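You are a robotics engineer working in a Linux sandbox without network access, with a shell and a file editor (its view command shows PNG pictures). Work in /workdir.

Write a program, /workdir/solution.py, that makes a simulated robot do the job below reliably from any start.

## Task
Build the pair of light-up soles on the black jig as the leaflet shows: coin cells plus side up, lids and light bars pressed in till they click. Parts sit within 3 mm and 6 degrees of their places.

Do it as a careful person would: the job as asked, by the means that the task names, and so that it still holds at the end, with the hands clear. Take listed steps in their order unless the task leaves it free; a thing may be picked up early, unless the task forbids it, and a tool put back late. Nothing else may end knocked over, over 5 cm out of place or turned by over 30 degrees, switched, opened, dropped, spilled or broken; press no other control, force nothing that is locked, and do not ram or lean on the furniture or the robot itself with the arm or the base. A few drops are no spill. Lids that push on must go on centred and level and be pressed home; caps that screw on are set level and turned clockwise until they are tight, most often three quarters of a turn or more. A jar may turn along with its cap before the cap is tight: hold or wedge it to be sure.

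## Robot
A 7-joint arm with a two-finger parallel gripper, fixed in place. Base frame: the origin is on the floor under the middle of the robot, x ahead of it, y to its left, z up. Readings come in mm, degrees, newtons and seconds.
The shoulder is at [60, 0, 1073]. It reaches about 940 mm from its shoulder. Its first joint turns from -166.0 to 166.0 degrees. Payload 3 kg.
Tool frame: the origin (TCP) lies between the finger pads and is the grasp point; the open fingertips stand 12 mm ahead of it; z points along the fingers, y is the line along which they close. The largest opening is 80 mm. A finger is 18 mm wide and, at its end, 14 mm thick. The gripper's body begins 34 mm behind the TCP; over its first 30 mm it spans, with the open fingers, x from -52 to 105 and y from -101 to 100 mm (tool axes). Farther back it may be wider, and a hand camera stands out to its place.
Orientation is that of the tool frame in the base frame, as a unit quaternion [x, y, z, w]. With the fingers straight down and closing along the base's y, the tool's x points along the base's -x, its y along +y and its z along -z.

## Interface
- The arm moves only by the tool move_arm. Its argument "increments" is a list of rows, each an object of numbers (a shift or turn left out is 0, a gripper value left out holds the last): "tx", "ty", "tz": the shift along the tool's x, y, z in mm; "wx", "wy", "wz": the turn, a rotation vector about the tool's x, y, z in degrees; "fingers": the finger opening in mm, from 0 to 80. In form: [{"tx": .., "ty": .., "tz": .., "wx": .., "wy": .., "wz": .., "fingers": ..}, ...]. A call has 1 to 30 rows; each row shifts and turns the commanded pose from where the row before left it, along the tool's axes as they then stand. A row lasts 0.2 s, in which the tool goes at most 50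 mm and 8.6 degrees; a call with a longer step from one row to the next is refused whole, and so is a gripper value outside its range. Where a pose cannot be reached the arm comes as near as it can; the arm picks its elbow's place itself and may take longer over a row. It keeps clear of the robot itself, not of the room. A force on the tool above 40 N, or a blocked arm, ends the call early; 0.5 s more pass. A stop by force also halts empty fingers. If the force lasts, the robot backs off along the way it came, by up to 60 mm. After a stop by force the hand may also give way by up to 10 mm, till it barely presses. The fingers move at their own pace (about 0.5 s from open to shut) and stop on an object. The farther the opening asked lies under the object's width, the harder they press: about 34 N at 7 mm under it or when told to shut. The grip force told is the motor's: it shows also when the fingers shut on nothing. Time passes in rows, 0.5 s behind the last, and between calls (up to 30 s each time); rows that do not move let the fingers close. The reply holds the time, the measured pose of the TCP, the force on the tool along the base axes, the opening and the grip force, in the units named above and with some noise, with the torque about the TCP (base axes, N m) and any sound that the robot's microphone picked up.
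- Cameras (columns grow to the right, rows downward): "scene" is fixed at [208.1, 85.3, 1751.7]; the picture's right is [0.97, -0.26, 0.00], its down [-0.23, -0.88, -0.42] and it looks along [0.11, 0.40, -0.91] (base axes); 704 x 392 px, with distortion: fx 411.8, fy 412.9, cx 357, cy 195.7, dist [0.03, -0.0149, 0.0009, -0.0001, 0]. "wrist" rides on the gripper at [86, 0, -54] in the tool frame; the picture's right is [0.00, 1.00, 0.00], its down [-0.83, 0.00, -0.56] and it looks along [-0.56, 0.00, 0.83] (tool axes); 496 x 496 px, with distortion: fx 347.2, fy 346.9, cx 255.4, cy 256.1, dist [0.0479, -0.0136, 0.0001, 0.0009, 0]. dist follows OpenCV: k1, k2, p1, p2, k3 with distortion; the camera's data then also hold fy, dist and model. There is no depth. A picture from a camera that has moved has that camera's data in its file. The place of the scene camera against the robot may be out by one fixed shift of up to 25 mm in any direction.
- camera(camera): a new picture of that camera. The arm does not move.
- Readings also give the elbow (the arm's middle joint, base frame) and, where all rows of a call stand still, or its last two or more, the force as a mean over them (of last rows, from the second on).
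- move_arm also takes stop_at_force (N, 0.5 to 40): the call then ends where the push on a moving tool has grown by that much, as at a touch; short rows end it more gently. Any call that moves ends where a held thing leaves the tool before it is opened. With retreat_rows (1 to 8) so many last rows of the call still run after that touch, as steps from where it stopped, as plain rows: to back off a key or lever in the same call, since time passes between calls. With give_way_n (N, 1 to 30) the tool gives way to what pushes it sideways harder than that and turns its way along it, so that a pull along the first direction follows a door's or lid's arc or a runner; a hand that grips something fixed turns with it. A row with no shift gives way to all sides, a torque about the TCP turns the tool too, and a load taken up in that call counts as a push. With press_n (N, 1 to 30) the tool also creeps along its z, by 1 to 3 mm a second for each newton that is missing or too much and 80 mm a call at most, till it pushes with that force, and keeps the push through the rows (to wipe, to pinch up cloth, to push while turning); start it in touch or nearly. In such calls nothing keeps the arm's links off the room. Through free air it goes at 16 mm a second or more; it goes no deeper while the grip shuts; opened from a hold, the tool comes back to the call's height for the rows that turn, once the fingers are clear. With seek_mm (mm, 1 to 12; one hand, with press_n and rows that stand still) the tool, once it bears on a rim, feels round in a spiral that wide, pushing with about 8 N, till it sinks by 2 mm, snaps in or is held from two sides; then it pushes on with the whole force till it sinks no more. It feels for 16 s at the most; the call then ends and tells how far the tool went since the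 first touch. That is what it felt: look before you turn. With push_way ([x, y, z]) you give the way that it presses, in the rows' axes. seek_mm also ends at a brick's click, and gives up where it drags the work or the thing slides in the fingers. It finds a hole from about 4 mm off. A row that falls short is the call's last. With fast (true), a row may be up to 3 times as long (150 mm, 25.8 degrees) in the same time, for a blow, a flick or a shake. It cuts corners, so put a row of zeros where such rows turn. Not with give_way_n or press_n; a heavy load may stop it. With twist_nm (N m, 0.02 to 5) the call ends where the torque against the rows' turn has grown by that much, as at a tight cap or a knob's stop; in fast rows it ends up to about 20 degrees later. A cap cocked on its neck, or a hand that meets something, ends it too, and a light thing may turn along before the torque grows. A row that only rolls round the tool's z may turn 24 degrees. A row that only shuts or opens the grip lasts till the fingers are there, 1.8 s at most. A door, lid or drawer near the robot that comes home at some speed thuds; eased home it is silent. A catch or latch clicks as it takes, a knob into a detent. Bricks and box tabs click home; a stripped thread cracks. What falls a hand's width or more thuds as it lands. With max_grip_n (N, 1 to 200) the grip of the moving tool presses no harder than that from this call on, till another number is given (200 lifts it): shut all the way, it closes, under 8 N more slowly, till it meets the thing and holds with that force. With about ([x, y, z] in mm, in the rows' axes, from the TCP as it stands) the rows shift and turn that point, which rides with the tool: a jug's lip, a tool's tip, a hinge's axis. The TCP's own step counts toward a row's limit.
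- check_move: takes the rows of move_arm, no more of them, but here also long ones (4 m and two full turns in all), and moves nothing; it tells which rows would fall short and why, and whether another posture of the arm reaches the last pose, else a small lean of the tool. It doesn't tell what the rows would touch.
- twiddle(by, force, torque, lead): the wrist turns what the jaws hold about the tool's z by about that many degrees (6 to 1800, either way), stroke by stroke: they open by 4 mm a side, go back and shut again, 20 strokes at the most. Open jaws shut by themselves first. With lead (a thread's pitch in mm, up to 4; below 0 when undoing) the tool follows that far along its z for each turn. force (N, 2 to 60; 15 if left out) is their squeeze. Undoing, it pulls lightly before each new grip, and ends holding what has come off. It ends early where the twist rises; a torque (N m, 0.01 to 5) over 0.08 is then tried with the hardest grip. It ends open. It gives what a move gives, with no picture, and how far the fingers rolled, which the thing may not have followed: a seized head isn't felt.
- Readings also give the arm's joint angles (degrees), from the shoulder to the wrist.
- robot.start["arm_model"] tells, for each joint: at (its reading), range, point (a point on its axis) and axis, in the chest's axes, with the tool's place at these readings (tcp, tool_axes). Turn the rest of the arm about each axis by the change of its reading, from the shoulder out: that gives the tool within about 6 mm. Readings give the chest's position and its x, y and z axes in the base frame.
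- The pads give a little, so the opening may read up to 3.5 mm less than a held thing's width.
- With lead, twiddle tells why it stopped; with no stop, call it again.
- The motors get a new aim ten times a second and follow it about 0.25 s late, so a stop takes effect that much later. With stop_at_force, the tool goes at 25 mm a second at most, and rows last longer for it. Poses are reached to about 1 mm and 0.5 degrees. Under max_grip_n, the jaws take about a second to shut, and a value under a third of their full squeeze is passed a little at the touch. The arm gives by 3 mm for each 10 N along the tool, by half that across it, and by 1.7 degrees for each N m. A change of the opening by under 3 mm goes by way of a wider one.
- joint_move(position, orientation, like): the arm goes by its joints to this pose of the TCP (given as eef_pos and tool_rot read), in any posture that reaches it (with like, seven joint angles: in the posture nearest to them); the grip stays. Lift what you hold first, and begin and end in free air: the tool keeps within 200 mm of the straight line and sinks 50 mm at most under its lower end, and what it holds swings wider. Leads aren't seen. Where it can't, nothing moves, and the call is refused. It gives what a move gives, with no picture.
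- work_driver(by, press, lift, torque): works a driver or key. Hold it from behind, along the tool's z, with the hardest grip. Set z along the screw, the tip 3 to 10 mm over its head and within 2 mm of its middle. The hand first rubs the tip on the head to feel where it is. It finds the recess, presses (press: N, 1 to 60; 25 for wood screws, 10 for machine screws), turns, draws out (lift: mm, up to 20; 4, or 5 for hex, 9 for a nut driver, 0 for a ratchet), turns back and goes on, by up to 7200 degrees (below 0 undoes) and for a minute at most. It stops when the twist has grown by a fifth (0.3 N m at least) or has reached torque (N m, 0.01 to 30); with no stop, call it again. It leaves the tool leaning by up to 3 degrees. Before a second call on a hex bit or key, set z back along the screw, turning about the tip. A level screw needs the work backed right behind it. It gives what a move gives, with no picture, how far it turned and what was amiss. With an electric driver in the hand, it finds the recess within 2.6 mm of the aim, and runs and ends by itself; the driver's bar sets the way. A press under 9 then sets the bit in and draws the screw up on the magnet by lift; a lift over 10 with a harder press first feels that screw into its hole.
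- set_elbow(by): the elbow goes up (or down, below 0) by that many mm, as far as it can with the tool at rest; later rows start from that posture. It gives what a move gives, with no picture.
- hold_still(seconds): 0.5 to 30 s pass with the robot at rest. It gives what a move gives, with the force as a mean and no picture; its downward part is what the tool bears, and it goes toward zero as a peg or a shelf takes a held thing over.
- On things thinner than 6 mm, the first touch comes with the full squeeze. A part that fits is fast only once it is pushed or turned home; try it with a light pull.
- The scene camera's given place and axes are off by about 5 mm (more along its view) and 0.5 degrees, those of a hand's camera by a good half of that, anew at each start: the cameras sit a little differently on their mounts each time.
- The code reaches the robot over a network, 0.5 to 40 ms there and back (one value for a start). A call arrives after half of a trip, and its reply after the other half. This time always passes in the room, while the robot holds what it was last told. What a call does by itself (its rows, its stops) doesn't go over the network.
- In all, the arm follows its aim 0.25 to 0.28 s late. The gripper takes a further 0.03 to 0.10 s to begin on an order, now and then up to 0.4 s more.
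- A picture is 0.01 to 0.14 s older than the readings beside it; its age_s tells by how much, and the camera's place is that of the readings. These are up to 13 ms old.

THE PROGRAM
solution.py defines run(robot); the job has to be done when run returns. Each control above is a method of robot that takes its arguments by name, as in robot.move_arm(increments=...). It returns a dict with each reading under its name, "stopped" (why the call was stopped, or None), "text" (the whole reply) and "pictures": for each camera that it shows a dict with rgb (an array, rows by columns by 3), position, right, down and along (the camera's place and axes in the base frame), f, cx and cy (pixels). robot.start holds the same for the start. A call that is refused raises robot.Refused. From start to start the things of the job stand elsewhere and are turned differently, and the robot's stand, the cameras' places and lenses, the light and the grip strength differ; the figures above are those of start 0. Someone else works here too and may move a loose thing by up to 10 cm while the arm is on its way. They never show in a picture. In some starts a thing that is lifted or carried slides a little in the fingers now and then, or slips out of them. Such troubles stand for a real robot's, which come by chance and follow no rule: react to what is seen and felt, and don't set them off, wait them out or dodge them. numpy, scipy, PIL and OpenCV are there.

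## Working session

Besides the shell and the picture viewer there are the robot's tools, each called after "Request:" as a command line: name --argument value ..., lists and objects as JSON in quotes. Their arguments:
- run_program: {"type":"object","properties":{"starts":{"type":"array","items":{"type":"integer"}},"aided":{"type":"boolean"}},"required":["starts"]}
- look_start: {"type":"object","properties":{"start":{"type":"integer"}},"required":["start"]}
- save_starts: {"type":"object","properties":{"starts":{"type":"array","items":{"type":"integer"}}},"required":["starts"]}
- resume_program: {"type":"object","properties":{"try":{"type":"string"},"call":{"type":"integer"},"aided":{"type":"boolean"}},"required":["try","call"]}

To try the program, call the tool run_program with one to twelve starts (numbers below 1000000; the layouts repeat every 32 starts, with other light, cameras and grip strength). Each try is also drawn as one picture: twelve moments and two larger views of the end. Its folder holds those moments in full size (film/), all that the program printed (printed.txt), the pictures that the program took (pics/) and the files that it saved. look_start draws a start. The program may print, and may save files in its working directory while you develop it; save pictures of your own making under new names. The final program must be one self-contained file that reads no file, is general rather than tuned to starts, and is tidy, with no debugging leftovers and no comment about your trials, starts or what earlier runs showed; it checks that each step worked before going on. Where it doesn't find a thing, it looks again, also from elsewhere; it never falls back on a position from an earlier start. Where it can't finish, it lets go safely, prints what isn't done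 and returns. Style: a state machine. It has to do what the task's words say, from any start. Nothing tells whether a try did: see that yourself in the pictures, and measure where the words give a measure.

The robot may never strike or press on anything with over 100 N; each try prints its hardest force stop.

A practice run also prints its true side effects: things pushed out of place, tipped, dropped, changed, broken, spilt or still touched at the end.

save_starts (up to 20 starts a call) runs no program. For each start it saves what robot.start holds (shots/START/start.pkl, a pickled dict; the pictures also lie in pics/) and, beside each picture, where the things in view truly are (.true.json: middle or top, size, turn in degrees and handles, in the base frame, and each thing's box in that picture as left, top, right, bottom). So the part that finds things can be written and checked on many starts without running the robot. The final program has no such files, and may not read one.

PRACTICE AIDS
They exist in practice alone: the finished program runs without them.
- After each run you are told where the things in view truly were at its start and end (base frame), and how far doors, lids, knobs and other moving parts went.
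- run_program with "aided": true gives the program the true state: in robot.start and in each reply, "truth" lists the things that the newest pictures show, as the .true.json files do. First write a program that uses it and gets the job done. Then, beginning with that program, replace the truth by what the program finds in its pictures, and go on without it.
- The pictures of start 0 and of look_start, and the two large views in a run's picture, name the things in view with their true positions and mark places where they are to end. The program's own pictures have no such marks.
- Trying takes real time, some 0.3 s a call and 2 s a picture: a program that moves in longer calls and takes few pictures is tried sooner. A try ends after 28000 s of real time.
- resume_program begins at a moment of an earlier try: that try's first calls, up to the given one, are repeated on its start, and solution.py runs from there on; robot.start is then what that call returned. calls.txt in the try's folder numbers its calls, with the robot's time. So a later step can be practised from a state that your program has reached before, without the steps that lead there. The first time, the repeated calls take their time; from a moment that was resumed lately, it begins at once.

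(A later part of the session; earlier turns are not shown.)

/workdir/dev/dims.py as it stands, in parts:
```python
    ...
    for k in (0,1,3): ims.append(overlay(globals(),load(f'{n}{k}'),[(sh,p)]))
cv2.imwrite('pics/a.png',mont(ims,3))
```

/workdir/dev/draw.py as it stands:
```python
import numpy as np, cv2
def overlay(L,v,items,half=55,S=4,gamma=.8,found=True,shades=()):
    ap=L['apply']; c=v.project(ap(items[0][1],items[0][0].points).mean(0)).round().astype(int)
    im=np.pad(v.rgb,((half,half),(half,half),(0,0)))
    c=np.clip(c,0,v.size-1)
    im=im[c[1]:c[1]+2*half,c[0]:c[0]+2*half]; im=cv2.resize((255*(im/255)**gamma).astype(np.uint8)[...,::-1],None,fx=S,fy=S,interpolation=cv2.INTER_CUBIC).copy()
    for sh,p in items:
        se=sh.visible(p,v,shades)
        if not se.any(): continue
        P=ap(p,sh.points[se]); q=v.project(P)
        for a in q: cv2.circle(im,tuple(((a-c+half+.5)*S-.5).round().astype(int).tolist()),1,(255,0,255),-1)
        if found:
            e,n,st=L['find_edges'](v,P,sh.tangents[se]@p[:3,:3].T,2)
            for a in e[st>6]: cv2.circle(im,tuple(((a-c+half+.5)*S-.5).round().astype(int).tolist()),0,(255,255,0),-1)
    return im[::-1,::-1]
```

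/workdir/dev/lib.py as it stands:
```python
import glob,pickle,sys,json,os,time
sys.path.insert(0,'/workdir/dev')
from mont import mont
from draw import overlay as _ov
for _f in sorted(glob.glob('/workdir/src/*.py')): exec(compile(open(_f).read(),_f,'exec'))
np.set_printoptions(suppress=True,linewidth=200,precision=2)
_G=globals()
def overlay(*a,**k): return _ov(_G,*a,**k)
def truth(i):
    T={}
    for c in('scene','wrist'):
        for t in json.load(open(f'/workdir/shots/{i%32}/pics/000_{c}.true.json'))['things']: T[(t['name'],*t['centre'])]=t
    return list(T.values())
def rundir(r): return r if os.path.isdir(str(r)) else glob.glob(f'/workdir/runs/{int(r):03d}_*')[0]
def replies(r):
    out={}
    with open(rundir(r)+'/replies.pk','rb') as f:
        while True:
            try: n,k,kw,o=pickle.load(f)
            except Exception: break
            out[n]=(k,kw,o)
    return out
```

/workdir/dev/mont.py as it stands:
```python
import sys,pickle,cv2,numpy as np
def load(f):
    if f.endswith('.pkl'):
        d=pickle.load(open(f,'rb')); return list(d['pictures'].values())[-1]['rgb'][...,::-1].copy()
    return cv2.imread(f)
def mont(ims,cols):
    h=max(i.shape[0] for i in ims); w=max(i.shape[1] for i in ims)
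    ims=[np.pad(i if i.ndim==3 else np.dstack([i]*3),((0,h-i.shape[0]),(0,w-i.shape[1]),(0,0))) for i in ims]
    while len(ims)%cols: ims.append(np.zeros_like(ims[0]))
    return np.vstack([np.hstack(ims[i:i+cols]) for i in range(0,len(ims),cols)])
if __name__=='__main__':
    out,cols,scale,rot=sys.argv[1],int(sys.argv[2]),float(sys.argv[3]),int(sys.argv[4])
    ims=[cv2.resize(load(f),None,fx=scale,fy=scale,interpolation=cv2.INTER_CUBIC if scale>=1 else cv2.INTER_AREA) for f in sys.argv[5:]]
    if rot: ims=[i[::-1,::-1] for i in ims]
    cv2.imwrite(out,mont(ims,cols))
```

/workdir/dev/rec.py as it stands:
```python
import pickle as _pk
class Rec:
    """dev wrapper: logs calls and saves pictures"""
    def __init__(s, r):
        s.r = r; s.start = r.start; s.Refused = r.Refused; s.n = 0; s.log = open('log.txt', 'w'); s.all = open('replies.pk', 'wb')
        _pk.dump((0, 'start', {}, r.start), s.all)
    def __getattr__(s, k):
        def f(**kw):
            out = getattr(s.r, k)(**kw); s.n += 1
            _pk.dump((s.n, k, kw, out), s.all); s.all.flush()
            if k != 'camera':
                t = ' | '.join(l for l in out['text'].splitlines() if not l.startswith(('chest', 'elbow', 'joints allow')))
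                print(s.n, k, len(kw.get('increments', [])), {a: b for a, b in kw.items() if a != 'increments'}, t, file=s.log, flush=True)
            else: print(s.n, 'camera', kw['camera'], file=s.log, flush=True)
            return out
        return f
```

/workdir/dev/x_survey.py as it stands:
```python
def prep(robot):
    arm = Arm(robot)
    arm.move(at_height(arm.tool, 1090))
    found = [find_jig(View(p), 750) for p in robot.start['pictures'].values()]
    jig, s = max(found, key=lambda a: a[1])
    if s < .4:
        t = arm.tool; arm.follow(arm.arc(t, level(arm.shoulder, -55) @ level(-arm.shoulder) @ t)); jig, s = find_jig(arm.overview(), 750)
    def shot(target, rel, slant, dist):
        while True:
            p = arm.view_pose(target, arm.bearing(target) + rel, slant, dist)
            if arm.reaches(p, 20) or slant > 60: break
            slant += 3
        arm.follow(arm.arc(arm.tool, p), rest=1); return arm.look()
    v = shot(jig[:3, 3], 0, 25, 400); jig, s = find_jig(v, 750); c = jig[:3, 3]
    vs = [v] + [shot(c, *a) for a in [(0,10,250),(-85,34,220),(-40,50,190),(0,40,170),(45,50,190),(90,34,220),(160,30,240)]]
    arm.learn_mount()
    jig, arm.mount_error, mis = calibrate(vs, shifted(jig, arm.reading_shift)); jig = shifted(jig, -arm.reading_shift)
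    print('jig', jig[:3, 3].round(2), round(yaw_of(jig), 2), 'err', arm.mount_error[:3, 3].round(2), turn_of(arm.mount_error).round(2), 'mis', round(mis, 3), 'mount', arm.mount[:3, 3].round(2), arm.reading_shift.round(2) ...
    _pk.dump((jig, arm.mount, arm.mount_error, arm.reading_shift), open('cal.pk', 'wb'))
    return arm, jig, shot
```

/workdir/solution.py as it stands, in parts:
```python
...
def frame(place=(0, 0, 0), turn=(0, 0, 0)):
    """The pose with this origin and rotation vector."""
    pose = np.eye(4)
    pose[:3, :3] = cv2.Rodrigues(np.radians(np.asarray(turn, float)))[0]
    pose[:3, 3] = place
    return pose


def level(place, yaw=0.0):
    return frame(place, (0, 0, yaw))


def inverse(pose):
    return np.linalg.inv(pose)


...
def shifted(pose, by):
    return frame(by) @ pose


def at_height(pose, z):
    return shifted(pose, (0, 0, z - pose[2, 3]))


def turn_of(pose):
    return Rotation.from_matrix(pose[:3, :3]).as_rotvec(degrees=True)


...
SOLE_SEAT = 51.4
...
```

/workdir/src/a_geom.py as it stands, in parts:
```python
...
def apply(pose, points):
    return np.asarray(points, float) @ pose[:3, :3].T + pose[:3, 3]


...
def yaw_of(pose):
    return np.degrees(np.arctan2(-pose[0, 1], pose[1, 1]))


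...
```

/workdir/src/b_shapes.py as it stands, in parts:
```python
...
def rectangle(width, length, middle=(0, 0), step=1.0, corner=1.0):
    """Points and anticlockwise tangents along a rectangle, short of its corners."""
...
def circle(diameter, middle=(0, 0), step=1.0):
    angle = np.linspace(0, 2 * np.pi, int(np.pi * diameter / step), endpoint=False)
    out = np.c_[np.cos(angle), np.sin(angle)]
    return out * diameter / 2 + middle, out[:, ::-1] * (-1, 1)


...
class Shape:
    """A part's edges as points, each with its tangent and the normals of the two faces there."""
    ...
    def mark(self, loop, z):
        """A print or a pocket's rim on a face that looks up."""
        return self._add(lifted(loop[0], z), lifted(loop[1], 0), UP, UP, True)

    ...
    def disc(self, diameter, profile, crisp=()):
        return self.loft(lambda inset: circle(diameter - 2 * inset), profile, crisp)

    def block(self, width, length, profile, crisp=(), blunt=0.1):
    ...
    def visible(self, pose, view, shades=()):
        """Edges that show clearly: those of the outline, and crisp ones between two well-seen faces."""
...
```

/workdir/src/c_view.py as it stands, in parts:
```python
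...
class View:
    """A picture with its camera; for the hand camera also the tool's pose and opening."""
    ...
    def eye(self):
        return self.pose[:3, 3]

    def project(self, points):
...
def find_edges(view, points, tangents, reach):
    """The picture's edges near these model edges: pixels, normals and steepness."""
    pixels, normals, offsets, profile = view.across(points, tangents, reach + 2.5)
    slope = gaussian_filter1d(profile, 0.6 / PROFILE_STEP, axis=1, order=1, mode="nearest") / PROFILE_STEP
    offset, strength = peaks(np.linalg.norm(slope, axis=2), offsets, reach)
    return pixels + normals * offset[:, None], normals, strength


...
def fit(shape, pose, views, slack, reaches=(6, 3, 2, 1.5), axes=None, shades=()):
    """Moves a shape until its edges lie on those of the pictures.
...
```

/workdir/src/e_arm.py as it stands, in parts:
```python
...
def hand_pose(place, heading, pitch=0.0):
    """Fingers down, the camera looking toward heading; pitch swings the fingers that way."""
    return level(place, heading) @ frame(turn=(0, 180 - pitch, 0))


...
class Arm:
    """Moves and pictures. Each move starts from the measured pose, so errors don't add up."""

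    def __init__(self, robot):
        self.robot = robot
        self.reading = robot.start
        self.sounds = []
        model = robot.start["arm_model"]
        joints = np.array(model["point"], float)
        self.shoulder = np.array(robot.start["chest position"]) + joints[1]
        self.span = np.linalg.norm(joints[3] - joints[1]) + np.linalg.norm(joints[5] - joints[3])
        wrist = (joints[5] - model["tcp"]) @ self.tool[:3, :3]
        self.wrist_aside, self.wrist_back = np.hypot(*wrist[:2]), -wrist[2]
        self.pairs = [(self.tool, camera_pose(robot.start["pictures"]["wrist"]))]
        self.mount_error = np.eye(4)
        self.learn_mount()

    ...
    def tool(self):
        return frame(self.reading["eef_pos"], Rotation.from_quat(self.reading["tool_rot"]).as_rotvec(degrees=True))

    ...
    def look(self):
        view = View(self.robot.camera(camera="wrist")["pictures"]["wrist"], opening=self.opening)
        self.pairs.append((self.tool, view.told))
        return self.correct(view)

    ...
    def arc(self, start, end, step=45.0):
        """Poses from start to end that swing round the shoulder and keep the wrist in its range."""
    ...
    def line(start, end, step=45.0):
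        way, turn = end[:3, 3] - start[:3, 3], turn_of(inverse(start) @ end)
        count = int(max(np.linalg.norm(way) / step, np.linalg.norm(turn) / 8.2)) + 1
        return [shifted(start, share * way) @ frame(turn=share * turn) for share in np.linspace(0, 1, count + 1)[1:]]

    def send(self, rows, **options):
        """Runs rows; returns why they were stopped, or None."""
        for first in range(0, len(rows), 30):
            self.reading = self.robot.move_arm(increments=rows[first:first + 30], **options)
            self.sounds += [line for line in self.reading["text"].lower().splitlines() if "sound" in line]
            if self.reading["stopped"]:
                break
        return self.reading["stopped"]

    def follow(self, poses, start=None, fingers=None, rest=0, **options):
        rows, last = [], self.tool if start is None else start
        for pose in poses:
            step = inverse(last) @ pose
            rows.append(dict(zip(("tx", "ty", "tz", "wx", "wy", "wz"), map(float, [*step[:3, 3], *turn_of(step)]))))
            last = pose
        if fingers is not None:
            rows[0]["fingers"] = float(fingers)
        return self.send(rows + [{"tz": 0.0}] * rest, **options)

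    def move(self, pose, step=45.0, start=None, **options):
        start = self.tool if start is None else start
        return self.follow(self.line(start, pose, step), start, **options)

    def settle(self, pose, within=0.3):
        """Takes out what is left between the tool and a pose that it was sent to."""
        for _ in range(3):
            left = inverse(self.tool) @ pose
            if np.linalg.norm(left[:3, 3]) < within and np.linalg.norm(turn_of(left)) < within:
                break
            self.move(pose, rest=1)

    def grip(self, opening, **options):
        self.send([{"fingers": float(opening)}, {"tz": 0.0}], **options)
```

```bash
cd /workdir; python3 - <<'EOF'
s=open('src/e_arm.py').read()
s=s[:s.index('    def send(')]+'''    def send(self, rows, **options):
        """Runs rows; returns why they were stopped, or None."""
        for first in range(0, len(rows), 30):
            self.reading = self.robot.move_arm(increments=rows[first:first + 30], **options)
            self.sounds += [line for line in self.reading["text"].lower().splitlines() if "sound" in line]
            if self.reading["stopped"]:
                break
        return self.reading["stopped"]

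    def follow(self, poses, fingers=None, rest=1, **options):
        """Takes the tool through these poses; returns why it was stopped, or None."""
        rows = []
        for before, after in zip([self.aim] + poses, poses):
            step = inverse(before) @ after
            rows.append(dict(zip(("tx", "ty", "tz", "wx", "wy", "wz"), map(float, [*step[:3, 3], *turn_of(step)]))))
        if fingers is not None:
            rows[0]["fingers"] = float(fingers)
        stopped = self.send(rows + [{"tz": 0.0}] * rest, **options)
        steady = "give_way_n" in options and "press_n" not in options and not stopped
        self.samples = min(self.samples + 1, 3) if steady else 1
        miss = inverse(poses[-1]) @ self.tool
        self.aim = poses[-1] @ frame(miss[:3, 3] / self.samples, turn_of(miss) / self.samples)
        return stopped

    def move(self, pose, step=45.0, **options):
        return self.follow(self.line(self.aim, pose, step), **options)

    def ease(self, pose, step=6.0, give=12.0, **options):
        """A short, yielding move for work close to things."""
        return self.move(pose, step, rest=0, give_way_n=give, **options)

    def grip(self, opening, **options):
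        self.send([{"fingers": float(opening)}, {"tz": 0.0}], **options)


'''
s=s.replace("        self.sounds = []\n","        self.sounds = []\n        self.aim, self.samples = self.tool, 1\n")
s=s.replace('"""Moves and pictures. Each move starts from the measured pose, so errors don\'t add up."""','"""Moves and pictures. aim is the pose that the tool scatters about, as judged from the readings."""')
open('src/e_arm.py','w').write(s)
s=open('dev/x_survey.py').read().replace('arm.arc(arm.tool','arm.arc(arm.aim').replace('t = arm.tool;','t = arm.aim;')
open('dev/x_survey.py','w').write(s)
EOF
cat > dev/x3.py <<'EOF'
def run(robot):
    robot = Rec(robot); arm, jig, shot = prep(robot)
    out = open('steps.txt', 'w'); np.set_printoptions(suppress=True, floatmode='fixed', precision=1)
    T = jig[2, 3] - 10; sh = np.array([-.35, -.87, 0])
    P = dict(sole=level((506.25, 325.71, T), -49.76) @ level((.4, .3, 0)), case=level((317.8, 288.2, T), 125.07 - 180), cell=level((606.75, 299.4, T + 17), -58), lid=level((426.26, 119.31, T), -142.85), red=level((431.26, 185.51, T), -47.18), pad=level((540.85, 194, T), -60))
    P = {k: shifted(v, sh) for k, v in P.items()}
    for k in ('case', 'cell', 'lid', 'red', 'pad'):
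        ns = []
        for rel, sl, d in ((-50, 62, 140), (20, 66, 140), (70, 45, 140), (-20, 20, 150)):
            shot(P[k][:3, 3] + (0, 0, 8), rel, sl, d); ns.append(robot.n)
        arm.move(shifted(arm.aim, (0, 0, 40)))
        print(k, 'views', ns, file=out)
    S = jig @ level((SOLE_SEAT, 0, 0))
    plan = [('sole', S, (0, -22, 10), 80, 18), ('case', S @ level((.1, -58.6, 11)), (0, 0, 6), 42, 14), ('cell', S @ level((.1, -58.6, 22.5)), (0, 0, 1), 34, 8),
            ('lid', S @ level((.1, -58.6, 22)), (0, 0, 2), 42, 9), ('red', S @ level((16.55, -6.7, 14)), (0, 0, 6), 20, 12), ('pad', S @ level((-1.4, 45.1, 16)), (0, 0, 5), 50, 10)]
    for k, goal, g, op, above in plan:
        G = hand_pose(np.array(g) + (0, 0, 12), 90)
        def rep(tag, ref): print(' ', tag, robot.n, (inverse(ref) @ arm.tool @ inverse(G))[:3, 3], arm.force, arm.opening, arm.reading['finger_force'], (arm.reading['stopped'] or '')[:30], arm.sounds, file=out, flush=True); arm.sounds = []
        print(k, file=out)
        a = P[k] @ G
        arm.follow(arm.arc(arm.aim, shifted(a, (0, 0, 45))), fingers=op); arm.look()
        arm.ease(shifted(a, (0, 0, 20))); arm.ease(shifted(a, (0, 0, 5))); arm.ease(a); rep('at', P[k]); arm.look()
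        arm.grip(0); rep('grip', P[k]); arm.look()
        arm.ease(at_height(a, T + 70)); rep('lift', P[k]); arm.look()
        b = goal @ G
        arm.follow(arm.arc(arm.aim, at_height(b, T + 70))); rep('carry', goal); arm.look()
        arm.ease(shifted(b, (0, 0, above + 4))); arm.ease(shifted(b, (0, 0, above))); rep('hover', goal); arm.look()
        arm.ease(shifted(b, (0, 0, -3)), step=1, give=2., stop_at_force=5.); rep('down', goal); arm.look()
        arm.grip(arm.opening + 8); arm.look()
        arm.ease(shifted(arm.aim, (0, 0, 18))); arm.look()
        if k != 'cell':
            arm.grip(0); arm.ease(shifted(arm.aim, (0, 0, -25)), step=1, stop_at_force=3.); rep('touch', goal)
            for f in ((8, 12, 16, 20, 25, 30) if k in ('lid', 'red') else (8,)):
                arm.follow([arm.aim] * 4, rest=0, press_n=float(f)); rep(f'press{f}', goal)
        arm.ease(at_height(b, T + 85)); arm.look()
EOF
cat src/*.py dev/rec.py dev/x_survey.py dev/x3.py > solution.py
```

```text
(no output)
```

Request:
run_program --starts '[0]' --aided true

```text
start 0: the program ran to its end; ended at 257 s after 226 calls; force stops 0; side effects: none; picture: runs/011_start0/film.png
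truly, at the start (base frame, mm): left trainer sole middle [246.0, 597.0, 751.0], turned -44.0 degrees; battery case middle [362.0, 218.0, 748.0], turned 87.0 degrees; coin cell middle [158.0, 631.0, 759.0], turned -20.0 degrees; forefoot pad middle [235.0, 811.0, 746.0], turned -134.0 degrees; right trainer sole middle [506.0, 325.0, 751.0], turned -50.0 degrees; battery case middle [317.0, 288.0, 748.0], turned 125.0 degrees; coin cell middle [606.0, 299.0, 759.0], turned -59.0 degrees; forefoot pad middle [540.0, 193.0, 746.0], turned -95.0 degrees; light bar middle [112.0, 562.0, 746.0], turned -144.0 degrees; light bar middle [125.0, 483.0, 746.0], turned 100.0 degrees; battery lid middle [26.0, 531.0, 744.0], turned -19.0 degrees; light bar middle [431.0, 185.0, 746.0], turned -47.0 degrees; light bar middle [312.0, 190.0, 746.0], turned -167.0 degrees; battery lid middle [426.0, 119.0, 744.0], turned -143.0 degrees; small top block middle [-28.0, 603.0, 757.0], turned -42.0 degrees; medium top block middle [-82.0, 660.0, 758.0], turned -47.0 degrees
truly, at the end (base frame, mm): left trainer sole middle [246.0, 597.0, 751.0], turned -44.0 degrees; battery case middle [421.0, 282.0, 748.0], turned 87.0 degrees; forefoot pad middle [235.0, 811.0, 746.0], turned -134.0 degrees; right trainer sole middle [416.0, 420.0, 761.0], turned -45.0 degrees; forefoot pad middle [446.0, 453.0, 772.0], turned -80.0 degrees; light bar middle [125.0, 483.0, 746.0], turned 100.0 degrees; light bar middle [423.0, 404.0, 771.0], turned -45.0 degrees; light bar middle [312.0, 190.0, 746.0], turned -167.0 degrees; battery lid middle [375.0, 378.0, 775.0], turned -45.0 degrees; light-up sole leaflet middle [610.0, 581.0, 873.0], turned -48.0 degrees; parts board middle [606.0,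 299.0, 748.0], turned -59.0 degrees; medium heel part middle [134.0, 763.0, 770.0], turned -42.0 degrees
jig [378.97 456.5  750.43] -44.99 err [-0.31 -1.82 -3.89] [-0.04  0.45  0.01] mis 0.072 mount [ 8.627e+01 -3.000e-02 -5.412e+01] [0.36 0.88 0.22]
```

```bash
cd /workdir; cat runs/011*/steps.txt; grep -i -E "click|thud|sound" runs/011*/log.txt | cut -c1-500
```

```text
case views [20, 22, 24, 26]
cell views [29, 31, 33, 35]
lid views [38, 40, 42, 44]
red views [47, 49, 51, 53]
pad views [56, 58, 60, 62]
sole
  at 68 [-0.1 -0.1  0.4] [-0.3 -0.3 -0.7] 79.9 0.0  []
  grip 70 [ 0.1 -0.4  0.6] [-0.4 -0.8 -0.1] 57.3 34.2  []
  lift 72 [-0.1  0.1 48.3] [ 0.0  0.5 -1.2] 57.3 34.1  []
  carry 74 [-0.1 -1.1 38.4] [ 0.3 -0.3  0.0] 57.3 34.0  []
  hover 77 [-0.1 -0.0 17.9] [-0.2 -0.4  0.0] 57.3 34.3  []
  down 79 [0.2 0.3 0.3] [-0.1 -0.1  0.1] 57.3 34.3 stopped in row 21: the force o []
  touch 86 [ 0.2 -0.0 11.9] [-0.1 -0.3  0.0] 0.1 25.6 stopped in row 9: the force on []
  press8 87 [ 0.2 -0.0 11.9] [-2.4 -0.4  7.2] 0.1 25.8  []
case
  at 94 [ 0.4  0.1 -0.2] [ 0.6  0.0 -1.0] 42.1 0.1  []
  grip 96 [ 0.0 -0.0 -0.4] [ 0.0  0.5 -0.5] 27.8 34.0  []
  lift 98 [ 0.4 -0.0 52.5] [ 0.7  0.1 -0.9] 27.8 34.4  []
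  carry 100 [ 1.7  0.7 30.3] [ 0.9  0.4 -0.7] 27.8 34.1  []
  hover 103 [-0.3 -0.7 14.5] [ 0.5 -0.4  0.3] 27.8 34.1  []
  down 105 [-0.5 -1.0  4.8] [-0.4  0.3  0.2] 27.8 34.9 stopped in row 13: the force o []
  touch 112 [-0.6 -0.8  7.2] [0.0 0.1 0.8] 0.4 26.3 stopped in row 18: the force o []
  press8 113 [-0.6 -0.6  7.1] [-1.0 -0.1  8.4] 0.4 27.0  []
cell
  at 120 [-0.5  0.6 -0.4] [-0.7 -0.1  0.2] 33.7 0.0  []
  grip 122 [-0.4  0.6 -0.3] [ 0.3  0.7 -0.1] 18.3 34.0  []
  lift 124 [-0.3  0.2 39.6] [-1.0  0.1  1.0] 18.3 34.2  []
  carry 126 [-1.1 -0.8 23.9] [-0.1 -0.6 -0.5] 18.3 34.0  []
  hover 129 [0.5 0.5 8.0] [ 0.4 -0.2 -0.6] 18.3 34.3  []
  down 131 [0.1 0.3 0.7] [0.2 0.0 1.7] 18.3 34.0 stopped in row 11: the force o []
lid
  at 143 [ 0.1  0.1 -0.5] [0.0 0.4 0.1] 42.4 0.1  []
  grip 145 [ 0.1  0.1 -0.4] [ 0.2 -0.3  0.5] 28.4 34.7  []
  lift 147 [ 0.4  0.4 55.4] [-0.5 -0.2  0.1] 28.4 33.8  []
  carry 149 [-0.9  1.0 25.0] [-0.6  0.4  0.0] 28.4 33.9  []
  hover 152 [ 0.6 -0.3  9.1] [ 0.4 -0.1 -0.6] 28.4 33.6  []
  down 154 [ 0.4 -0.6 -0.7] [-0.5  0.4  0.0] 28.4 33.6 stopped in row 12: the force o []
  touch 161 [ 0.2 -0.7  6.0] [-0.9  0.0  0.9] 0.2 24.0 stopped in row 14: the force o []
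  press8 162 [ 0.1 -0.0  4.5] [-1.0 -0.8  7.5] 0.2 24.6  []
  press12 163 [0.3 0.5 4.3] [-1.2 -0.9 13.0] 0.2 24.6  []
  press16 164 [0.4 0.7 4.3] [-0.1 -0.1 15.7] 0.2 24.8  []
  press20 165 [0.6 0.8 4.2] [-1.4 -0.1 18.9] 0.2 24.7  []
  press25 166 [0.8 0.9 4.1] [-2.7 -0.2 25.2] 0.2 24.3  []
  press30 167 [0.8 0.9 3.9] [-3.5 -0.4 30.3] 0.2 24.5  []
red
  at 174 [-0.4 -0.2 -0.3] [-0.4  0.0 -0.3] 20.2 0.0  []
  grip 176 [-0.5 -0.2 -0.2] [ 0.4 -0.8 -0.4] 8.1 34.1  []
  lift 178 [-0.4 -0.2 51.9] [-0.3  0.3  0.7] 8.1 34.2  []
  carry 180 [-1.0  0.3 28.8] [-0.5 -1.0  0.0] 8.1 34.1  []
  hover 183 [-0.2  0.3 12.5] [-0.1  0.2 -0.1] 8.1 34.4  []
  down 185 [-0.1  0.3  1.9] [-0.6  0.2  1.3] 8.1 34.0 stopped in row 15: the force o []
  touch 192 [-0.5 -0.1  7.2] [-0.1 -0.1 -0.3] 0.0 25.7 stopped in row 15: the force o []
  press8 193 [-0.4 -0.1  7.1] [-2.0 -1.6  8.0] 0.0 26.1  []
  press12 194 [-0.3  0.0  7.1] [-3.2 -2.2 13.1] 0.0 25.4  []
  press16 195 [-0.3  0.1  7.1] [-4.6 -3.0 17.4] 0.0 25.6  []
  press20 196 [-0.3  0.2  7.0] [-5.3 -2.5 19.5] 0.0 25.5  []
  press25 197 [-0.2  0.3  7.0] [-7.2 -3.0 25.0] 0.0 26.1  []
  press30 198 [-0.0  0.5  6.7] [-7.3 -4.4 30.0] 0.0 25.8  []
pad
  at 205 [0.5 0.3 0.3] [ 0.3 -0.3  0.4] 49.5 0.1  []
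  grip 207 [0.5 0.4 0.3] [-0.6  0.5  0.1] 36.0 34.4  []
  lift 209 [ 0.2 -0.3 53.5] [ 0.7 -0.2 -0.3] 36.0 33.6  []
  carry 211 [ 1.9 -1.1 28.3] [0.5 0.1 0.0] 36.0 34.2  []
  hover 214 [0.1 0.1 9.6] [-0.4  0.4 -0.7] 36.0 34.5  []
  down 216 [0.1 0.2 0.9] [-0.2 -0.3  0.3] 36.0 34.1 stopped in row 11: the force o []
  touch 223 [-1.2  0.4  6.4] [0.7 0.4 1.1] 0.0 26.5 stopped in row 14: the force o []
  press8 224 [-1.2  0.5  6.3] [-0.9 -1.6  7.1] 0.0 26.4  []
```

```bash
cd /workdir; python3 - <<'EOF'
import sys; sys.path.insert(0,'dev')
from lib import *
R=replies(11)
from collections import Counter
print(Counter(k for _,_,o in R.values() for k in o))
for n,(k,kw,o) in R.items():
    ex=[l for l in o['text'].splitlines() if not l.startswith(('t:','eef','tool_rot','contact','moment','opening','finger_f','joint','elbow','chest','taken'))]
    if ex: print(n,[e[:110] for e in ex])
ims=[R[n][2]['pictures']['wrist']['rgb'][::-1,::-1,::-1][:300,50:440] for n in (78,89,97,104,106,115,123,130,132,138,146,153,155,169,184,186,200,215,217,226) if R[n][0]=='camera']
cv2.imwrite('pics/a.png',mont(ims,4))
EOF
```

```text
Counter({'stopped': 227, 'text': 227, 'truth': 227, 'pictures': 227, 't': 139, 'eef_pos': 139, 'tool_rot': 139, 'contact_force': 139, 'moment': 139, 'opening': 139, 'finger_force': 139, 'joint angles': 139, 'elbow': 139, 'chest position': 139, 'chest axes': 139, "joints allow a turn about the tool's z of": 138, 'taken': 88, 'mean force': 32, 'stopped in row 11': 2, 'stopped in row 14': 2, 'heard': 2, 'stopped in row 15': 2, 'arm_model': 1, 'stopped in row 21': 1, 'stopped in row 9': 1, 'stopped in row 13': 1, 'stopped in row 18': 1, 'stopped in row 12': 1})
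70 ['mean force: [-0.19, 0.14, 0.17]']
79 ['stopped in row 21: the force on the tool changed by as much as was asked; the commanded pose now lies on the r']
81 ['mean force: [-0.17, -0.08, 0.2]']
85 ['mean force: [-0.18, 0.0, 0.25]']
86 ['stopped in row 9: the force on the tool changed by as much as was asked; the commanded pose now lies on the ro']
87 ['mean force: [-1.86, -0.81, 7.4]']
96 ['mean force: [0.12, -0.09, 0.03]']
105 ['stopped in row 13: the force on the tool changed by as much as was asked; the commanded pose now lies on the r']
107 ['mean force: [-0.08, -0.18, 0.26]']
111 ['mean force: [0.27, -0.19, -0.22]']
112 ['stopped in row 18: the force on the tool changed by as much as was asked; the commanded pose now lies on the r']
113 ['mean force: [-2.41, -1.33, 7.28]']
122 ['mean force: [0.05, 0.17, -0.06]']
131 ['stopped in row 11: the force on the tool changed by as much as was asked; the commanded pose now lies on the r']
133 ['mean force: [0.02, 0.09, 0.17]']
145 ['mean force: [-0.13, 0.1, -0.35]']
154 ['stopped in row 12: the force on the tool changed by as much as was asked; the commanded pose now lies on the r']
156 ['mean force: [-0.2, 0.01, -0.04]']
160 ['mean force: [-0.1, -0.05, 0.11]']
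161 ['stopped in row 14: the force on the tool changed by as much as was asked; the commanded pose now lies on the r']
162 ['mean force: [-1.33, -0.24, 5.78]', 'heard: snap']
163 ['mean force: [-1.14, -0.8, 11.24]']
164 ['mean force: [-0.76, 0.22, 14.79]']
165 ['mean force: [-1.8, 0.13, 19.26]']
166 ['mean force: [-3.16, -0.56, 24.61]']
167 ['mean force: [-4.3, -1.3, 29.3]']
176 ['mean force: [-0.19, -0.17, -0.08]']
185 ['stopped in row 15: the force on the tool changed by as much as was asked; the commanded pose now lies on the r']
187 ['mean force: [0.24, -0.31, 0.39]']
191 ['mean force: [0.3, 0.03, 0.1]']
192 ['heard: snap', 'stopped in row 15: the force on the tool changed by as much as was asked; the commanded pose now lies on the r']
193 ['mean force: [-2.23, -1.16, 7.5]']
194 ['mean force: [-3.04, -1.84, 11.84]']
195 ['mean force: [-3.85, -2.06, 15.76]']
196 ['mean force: [-5.19, -2.85, 19.35]']
197 ['mean force: [-6.51, -3.68, 23.94]']
198 ['mean force: [-7.71, -4.3, 28.84]']
207 ['mean force: [0.18, -0.09, -0.11]']
216 ['stopped in row 11: the force on the tool changed by as much as was asked; the commanded pose now lies on the r']
218 ['mean force: [0.01, 0.14, 0.02]']
222 ['mean force: [0.06, 0.27, 0.23]']
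223 ['stopped in row 14: the force on the tool changed by as much as was asked; the commanded pose now lies on the r']
224 ['mean force: [-1.43, -0.94, 7.35]']
```

View /workdir/pics/a.png

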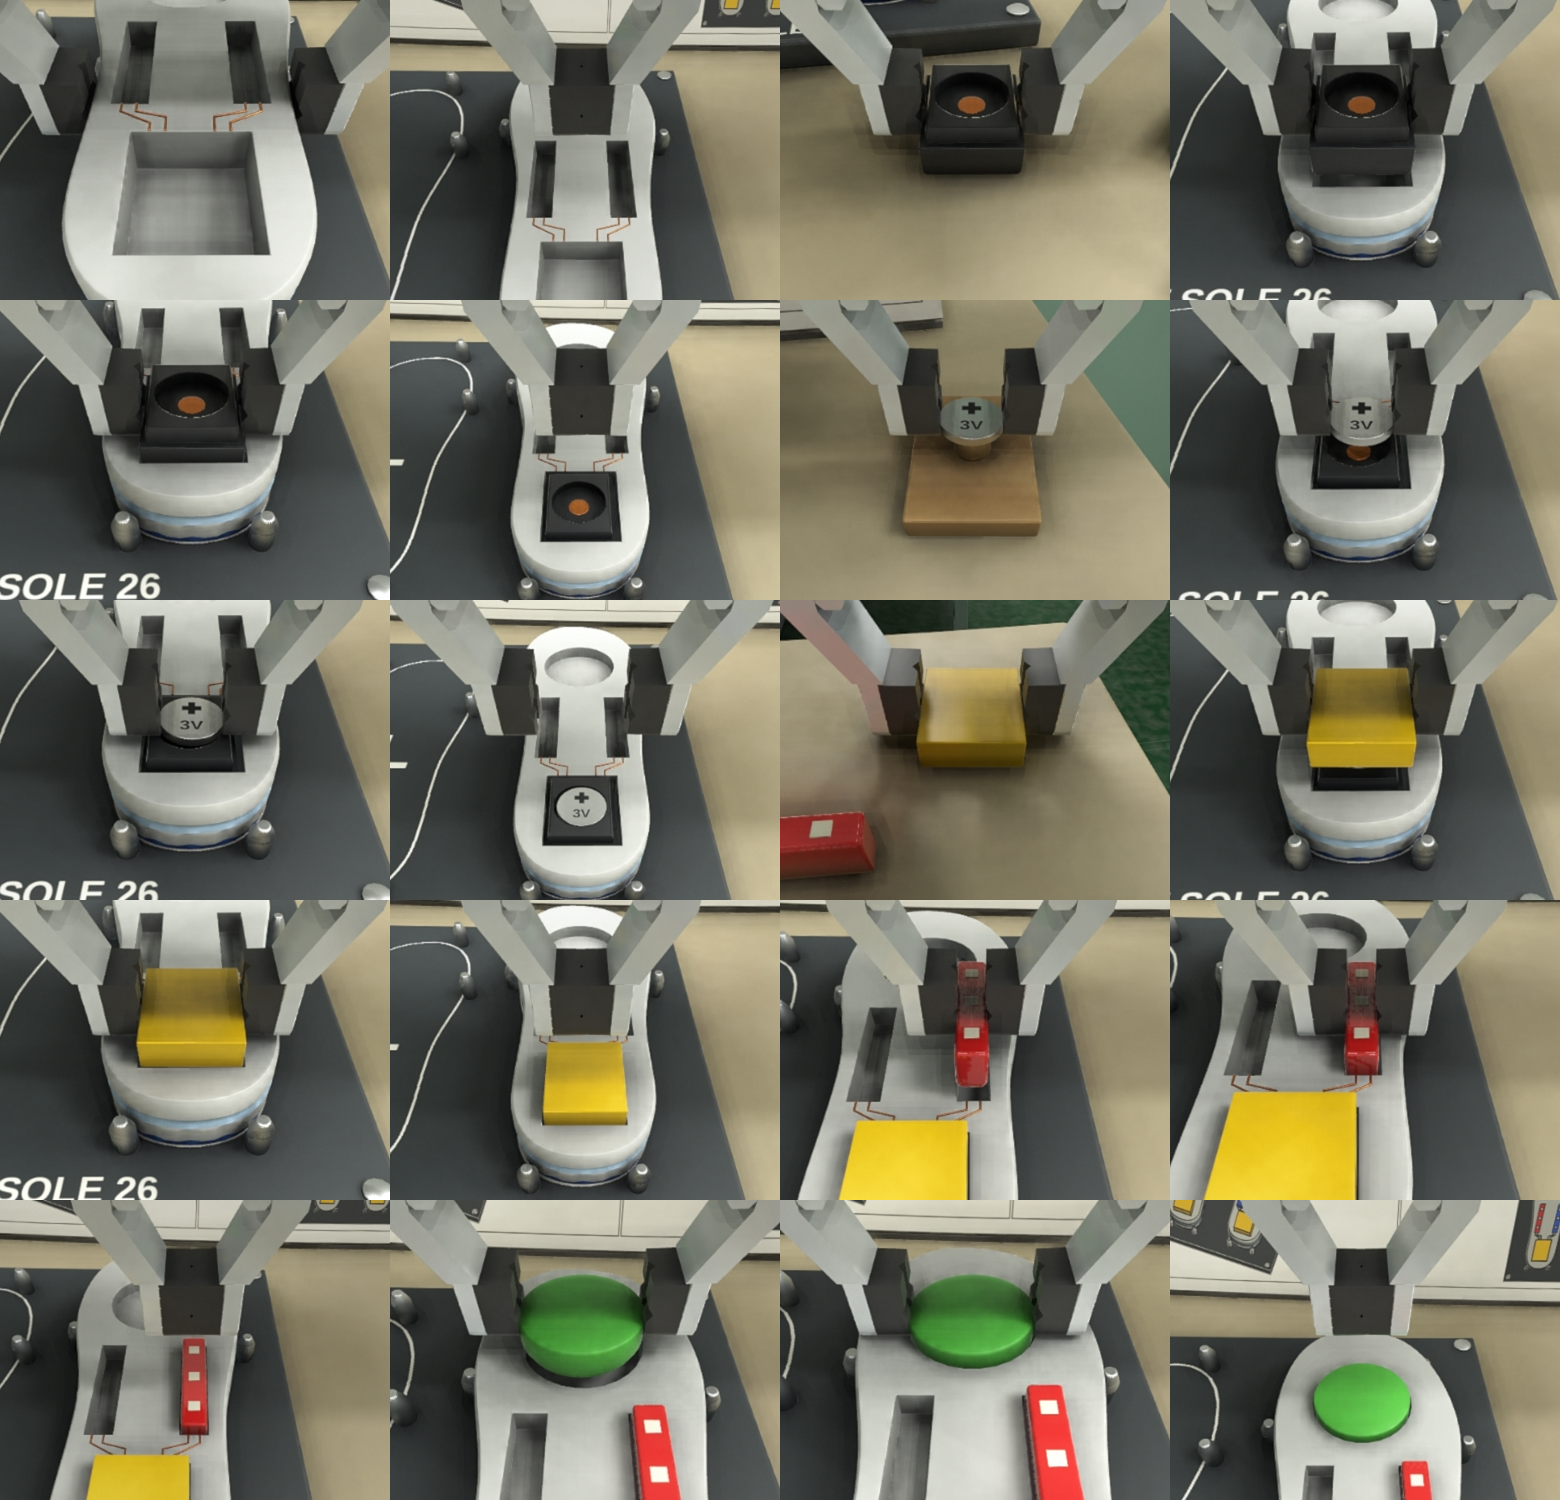

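```bash
cd /workdir
cat > dev/dims.py <<'EOF'
from lib import *
R=replies(11); jig,mount,err,shift=pickle.load(open(rundir(11)+'/cal.pk','rb'))
def mk(pic,op=80):
    v=View(pic,opening=op); t=shifted(v.told,-shift); v.pose=t@err; v.tool=t@inverse(mount); return v
def load(n): return mk(pickle.load(open(f'runs/005_start0/{n}.pkl','rb'))['pictures']['wrist'])
def r11(n): return mk(R[n][2]['pictures']['wrist'],R[n-1][2]['opening'])
ims=[]
def est(name,vs,make,d0,pose,show=(),zs=.05):
    d0=np.array(d0,float); d=d0
    pose,s=fit(make(d),pose,vs,[3,3,.01,0,0,3],(4,3,2))
    nv=len(vs); y=np.r_[np.zeros(4+3*nv),d]
    def pv(y,k): return shifted(pose@level(y[:3],y[3]),y[4+3*k:7+3*k])
    for it in range(5):
        dd=y[4+3*nv:].copy()+1e-4; sh=make(dd); ob=[]
        G=[(make(dd+1e-7*e).points-sh.points)/1e-7 for e in np.eye(len(dd))]
        for k,v in enumerate(vs):
            p=pv(y,k); se=np.nonzero(sh.visible(p,v))[0]; q,nn,st=find_edges(v,apply(p,sh.points[se]),sh.tangents[se]@p[:3,:3].T,3 if it<2 else 2); ok=st>6; ob.append((se[ok],q[ok],nn[ok],np.minimum(st[ok]/25,1)))
        def f(y):
            P=sh.points+np.tensordot(y[4+3*nv:]-dd,G,1)
            r=np.hstack([((v.project(apply(pv(y,k),P[o[0]]))-o[1])*o[2]).sum(1)*o[3] for k,(v,o) in enumerate(zip(vs,ob))])
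            return np.r_[np.sign(r)*.4*np.sqrt(np.log1p((r/.5)**2)),y[4:4+3*nv]/.15*.7,(y[4+3*nv:]-d0)*.4,y[3]*.01,y[2]/zs]
        y=least_squares(f,y).x
    p=pose@level(y[:3],y[3]); sh=make(y[4+3*nv:]); print(name,p[:3,3],round(yaw_of(p),2),'dims',y[4+3*nv:],np.median(abs(f(y))).round(2))
    print('   sup',[ round(float(fit(sh,p,[v],[3,3,.2,0,0,3])[1]),2) for v in vs])
    for k in show: ims.append(overlay(vs[k],[(sh,pv(y,k))],half=62,S=3))
T=740.3
def V(n,ns): return [load(f'{n}{k}') for k in range(4)]+[r11(k) for k in ns]
est('case',V('case',(20,22,24,26)),lambda d:Shape().block(d[0],d[1],[(d[2],0),(0,d[3]),(0,d[4])],blunt=d[5]).block(d[6],d[7],[(0,d[4]-1),(0,d[8]),(d[9],d[10])],blunt=.2).mark(circle(d[11]),d[10]),[29,35,1.2,1.5,10.8,.3,24.5,30.5,14,.5,15.3,21.5],level((317.45,287.3,T),125),(4,5,6))
est('dot',V('case',(24,26)),lambda d:Shape().mark(circle(d[0]),d[1]),[8,11.8],level((317.45,287.3,T),125))
est('lid',V('lid',(38,40,42,44)),lambda d:Shape().block(d[0],d[1],[(0,0),(0,d[2])],crisp=(1,),blunt=d[3]),[29.1,35.1,8.6,.1],level((425.9,118.4,T),-143),(5,))
est('pad',V('pad',(56,58,60,62)),lambda d:Shape().disc(d[0],[(d[1],0),(0,d[2]),(0,d[3]),(d[4],d[5]),(10,11.3)]),[38.1,1.2,1.5,9.3,.6,10],level((540.5,193.1,T),0),(4,5))
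est('cell',V('cell',(29,31,33,35)),lambda d:Shape().disc(d[0],[(0,d[1]),(0,d[2])],crisp=(1,)),[20.1,.5,3.2],level((606.4,298.5,T+17),0),(4,5))
est('board',V('cell',(29,31,33,35)),lambda d:Shape().block(d[0],d[1],[(0,d[2]),(0,d[3])],crisp=(1,)),[40,60,.5,8],level((606.4,298.5,T),-59),(5,))
def bar(d):
    s=Shape().block(d[0],d[1],[(d[2],0),(0,d[3]),(0,d[4]),(d[5],d[6])],blunt=d[7])
    for k in(-1,0,1): s.mark(rectangle(d[8],d[8],(0,k*14)),d[9])
    return s
est('red',V('red',(47,49,51,53)),bar,[9,44,1.2,1.5,11.5,.5,12.2,.3,4.2,12.6],level((430.9,184.6,T),-47),(4,5,6))
cv2.imwrite('pics/a.png',mont(ims,4))
EOF
python3 dev/dims.py
```

```text
Traceback (most recent call last):
  File "/workdir/dev/dims.py", line 28, in <module>
    est('case',V('case',(20,22,24,26)),lambda d:Shape().block(d[0],d[1],[(d[2],0),(0,d[3]),(0,d[4])],blunt=d[5]).block(d[6],d[7],[(0,d[4]-1),(0,d[8]),(d[9],d[10])],blunt=.2).mark(circle(d[11]),d[10]),[29,35,1.2,1.5,10.8,.3,24.5,30.5,14,.5,15.3,21.5],level((317.45,287.3,T),125),(4,5,6))
    ~~~^^^^^^^^^^^^^^^^^^^^^^^^^^^^^^^^^^^^^^^^^^^^^^^^^^^^^^^^^^^^^^^^^^^^^^^^^^^^^^^^^^^^^^^^^^^^^^^^^^^^^^^^^^^^^^^^^^^^^^^^^^^^^^^^^^^^^^^^^^^^^^^^^^^^^^^^^^^^^^^^^^^^^^^^^^^^^^^^^^^^^^^^^^^^^^^^^^^^^^^^^^^^^^^^^^^^^^^^^^^^^^^^^^^^^^^^^^^^^^^^^^^^^^^^^^^^^^^^^^^^^^^^^^^^^^^^^^^^^^^
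  File "/workdir/dev/dims.py", line 15, in est
    G=[(make(dd+1e-7*e).points-sh.points)/1e-7 for e in np.eye(len(dd))]
        ~~~~~~~~~~~~~~~~~~~~~~^~~~~~~~~~
ValueError: operands could not be broadcast together with shapes (807,3) (803,3) 
```

View /workdir/pics/a.png

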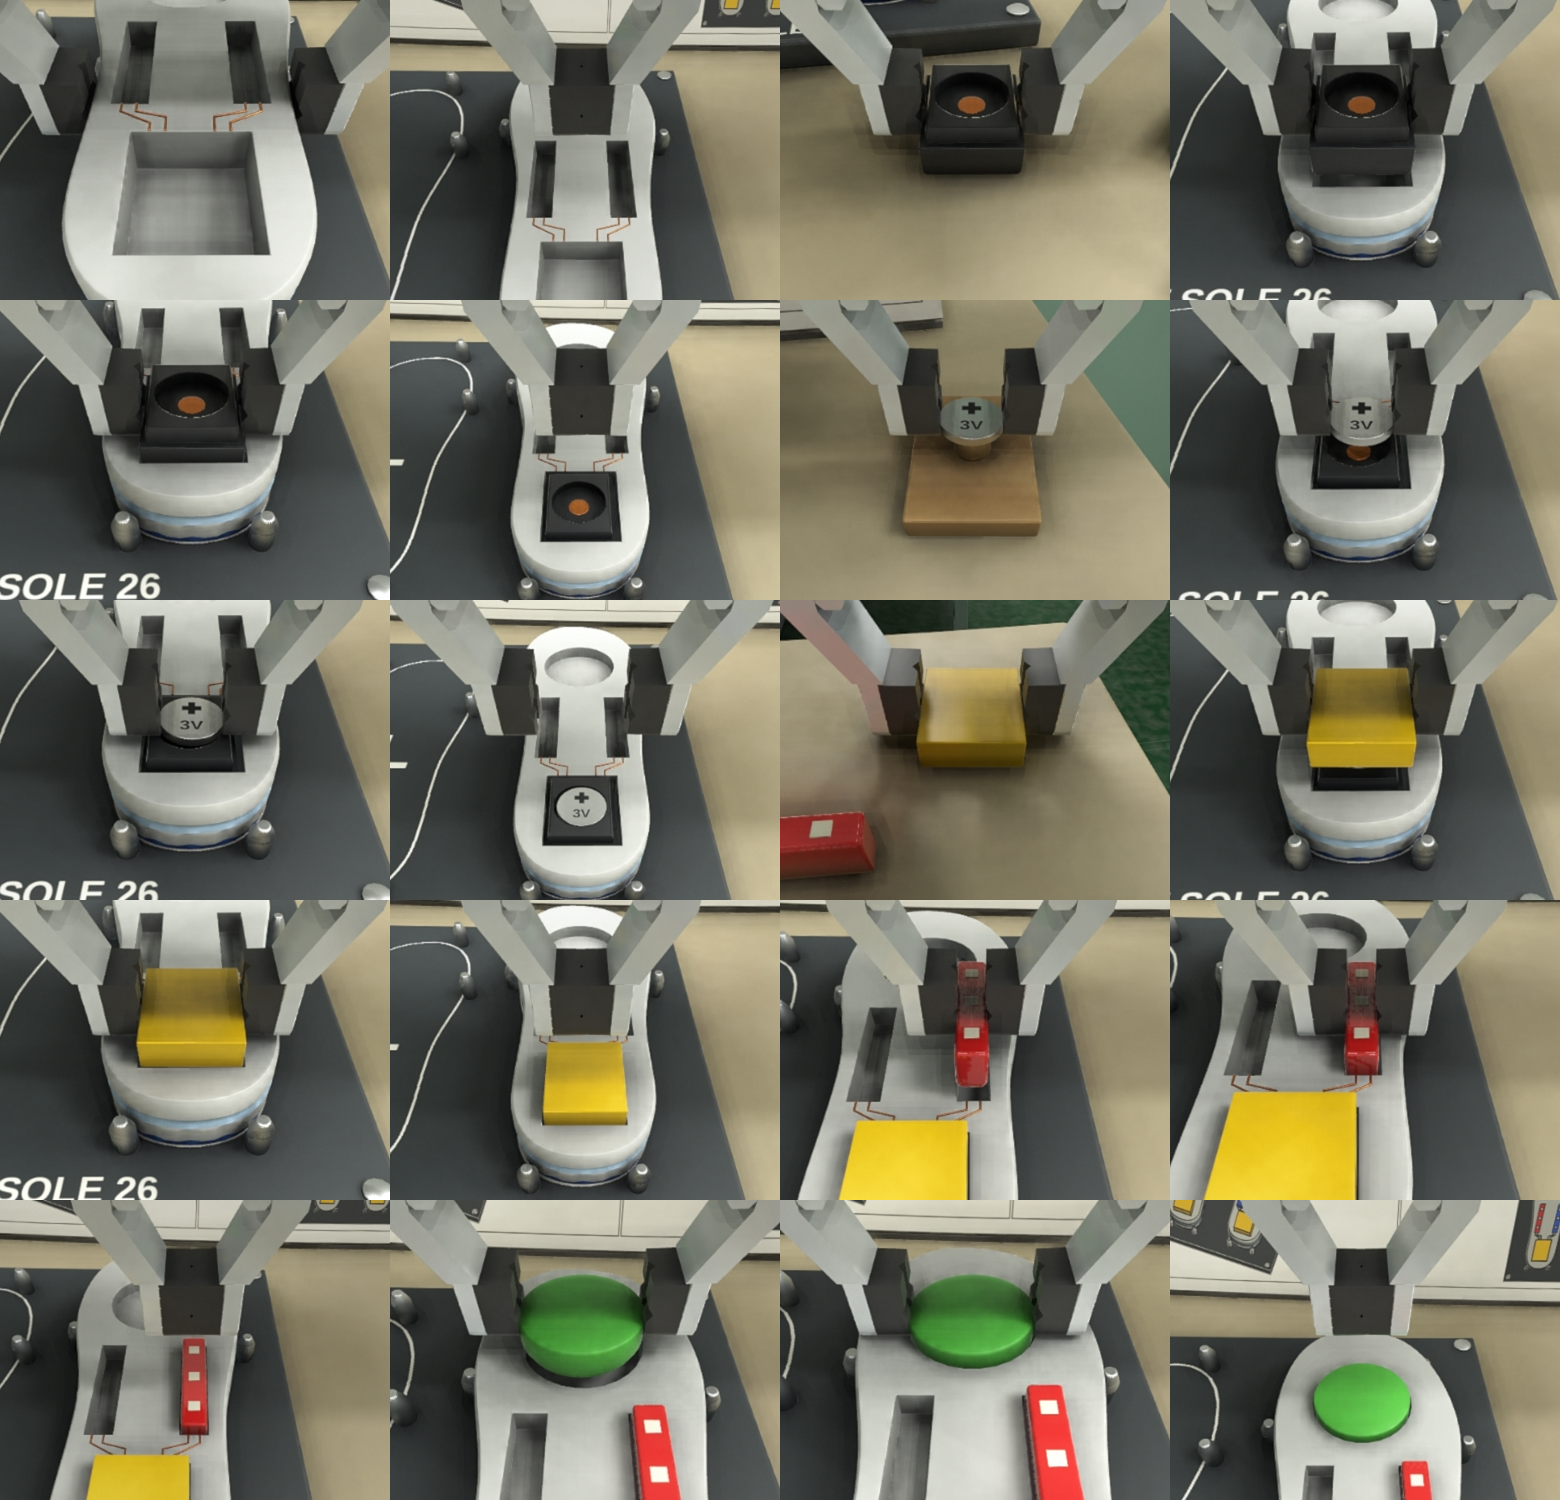

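```bash
cd /workdir; sed -i 's/copy()+1e-4;/copy()+1e-3*np.random.rand(len(d));/' dev/dims.py; python3 dev/dims.py 2>&1 | tail -20 | cut -c1-250
```

```text
case [317.69 287.37 740.31] 125.24 dims [28.66 34.65  1.16  1.73 10.76  0.3  24.96 31.25 14.19  0.9  15.56 21.24] 0.12
   sup [0.93, 0.97, 0.89, 0.94, 0.95, 0.94, 0.96, 0.93]
dot [317.73 287.3  740.3 ] 124.97 dims [ 7.93 11.95] 0.14
   sup [1.0, 1.0, 1.0, 1.0, 1.0, 1.0]
lid [426.07 118.44 740.36] -142.88 dims [28.87 34.79  8.49  0.19] 0.12
   sup [0.79, 0.84, 0.83, 0.95, 0.99, 0.98, 1.0, 0.76]
Traceback (most recent call last):
  File "/workdir/dev/dims.py", line 31, in <module>
    est('pad',V('pad',(56,58,60,62)),lambda d:Shape().disc(d[0],[(d[1],0),(0,d[2]),(0,d[3]),(d[4],d[5]),(10,11.3)]),[38.1,1.2,1.5,9.3,.6,10],level((540.5,193.1,T),0),(4,5))
    ~~~^^^^^^^^^^^^^^^^^^^^^^^^^^^^^^^^^^^^^^^^^^^^^^^^^^^^^^^^^^^^^^^^^^^^^^^^^^^^^^^^^^^^^^^^^^^^^^^^^^^^^^^^^^^^^^^^^^^^^^^^^^^^^^^^^^^^^^^^^^^^^^^^^^^^^^^^^^^^^^^^^^^^^
  File "/workdir/dev/dims.py", line 23, in est
    p=pose@level(y[:3],y[3]); sh=make(y[4+3*nv:]); print(name,p[:3,3],round(yaw_of(p),2),'dims',y[4+3*nv:],np.median(abs(f(y))).round(2))
                                                                                                                         ~^^^
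  File "/workdir/dev/dims.py", line 19, in f
    P=sh.points+np.tensordot(y[4+3*nv:]-dd,G,1)
      ~~~~~~~~~^~~~~~~~~~~~~~~~~~~~~~~~~~~~~~~~
ValueError: operands could not be broadcast together with shapes (521,3) (522,3) 
```

```bash
cd /workdir; sed -i 's/p=pose@level(y\[:3\],y\[3\]); sh=make/p=pose@level(y[:3],y[3]); md=np.median(abs(f(y))).round(2); sh=make/; s/,y\[4+3\*nv:\],np.median(abs(f(y))).round(2))/,y[4+3*nv:],md)/' dev/dims.py; rm pics/a.png; python3 dev/dims.py 2>&1 | tail -20 | cut -c1-250
```

```text
case [317.69 287.37 740.31] 125.24 dims [28.66 34.65  1.16  1.73 10.76  0.3  24.96 31.25 14.19  0.9  15.56 21.24] 0.12
   sup [0.93, 0.97, 0.9, 0.94, 0.95, 0.95, 0.96, 0.93]
dot [317.73 287.3  740.3 ] 125.02 dims [ 7.93 11.95] 0.14
   sup [1.0, 1.0, 1.0, 1.0, 1.0, 1.0]
lid [426.07 118.44 740.36] -142.88 dims [28.87 34.79  8.49  0.19] 0.12
   sup [0.79, 0.84, 0.83, 0.95, 0.99, 0.98, 0.99, 0.76]
pad [540.53 193.16 740.31] 5.1 dims [37.98  1.44  2.51  9.72  0.22  9.97] 0.09
   sup [0.93, 0.92, 0.8, 0.99, 0.93, 0.96, 0.97, 0.97]
cell [606.47 298.61 757.3 ] 5.91 dims [20.02  0.78  3.11] 0.12
   sup [0.82, 0.83, 0.85, 0.86, 0.95, 0.97, 0.8, 0.8]
board [606.46 298.52 740.29] -58.55 dims [39.5  59.11  0.55  7.61] 0.16
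   sup [0.97, 0.99, 0.89, 0.97, 0.75, 0.56, 0.88, 0.95]
red [430.86 184.63 740.33] -47.21 dims [ 8.46 43.61  1.88  1.58 12.29  0.67 12.87  0.3   4.21 13.28] 0.13
   sup [0.99, 0.9, 0.83, 0.93, 0.96, 0.92, 0.96, 0.82]
```

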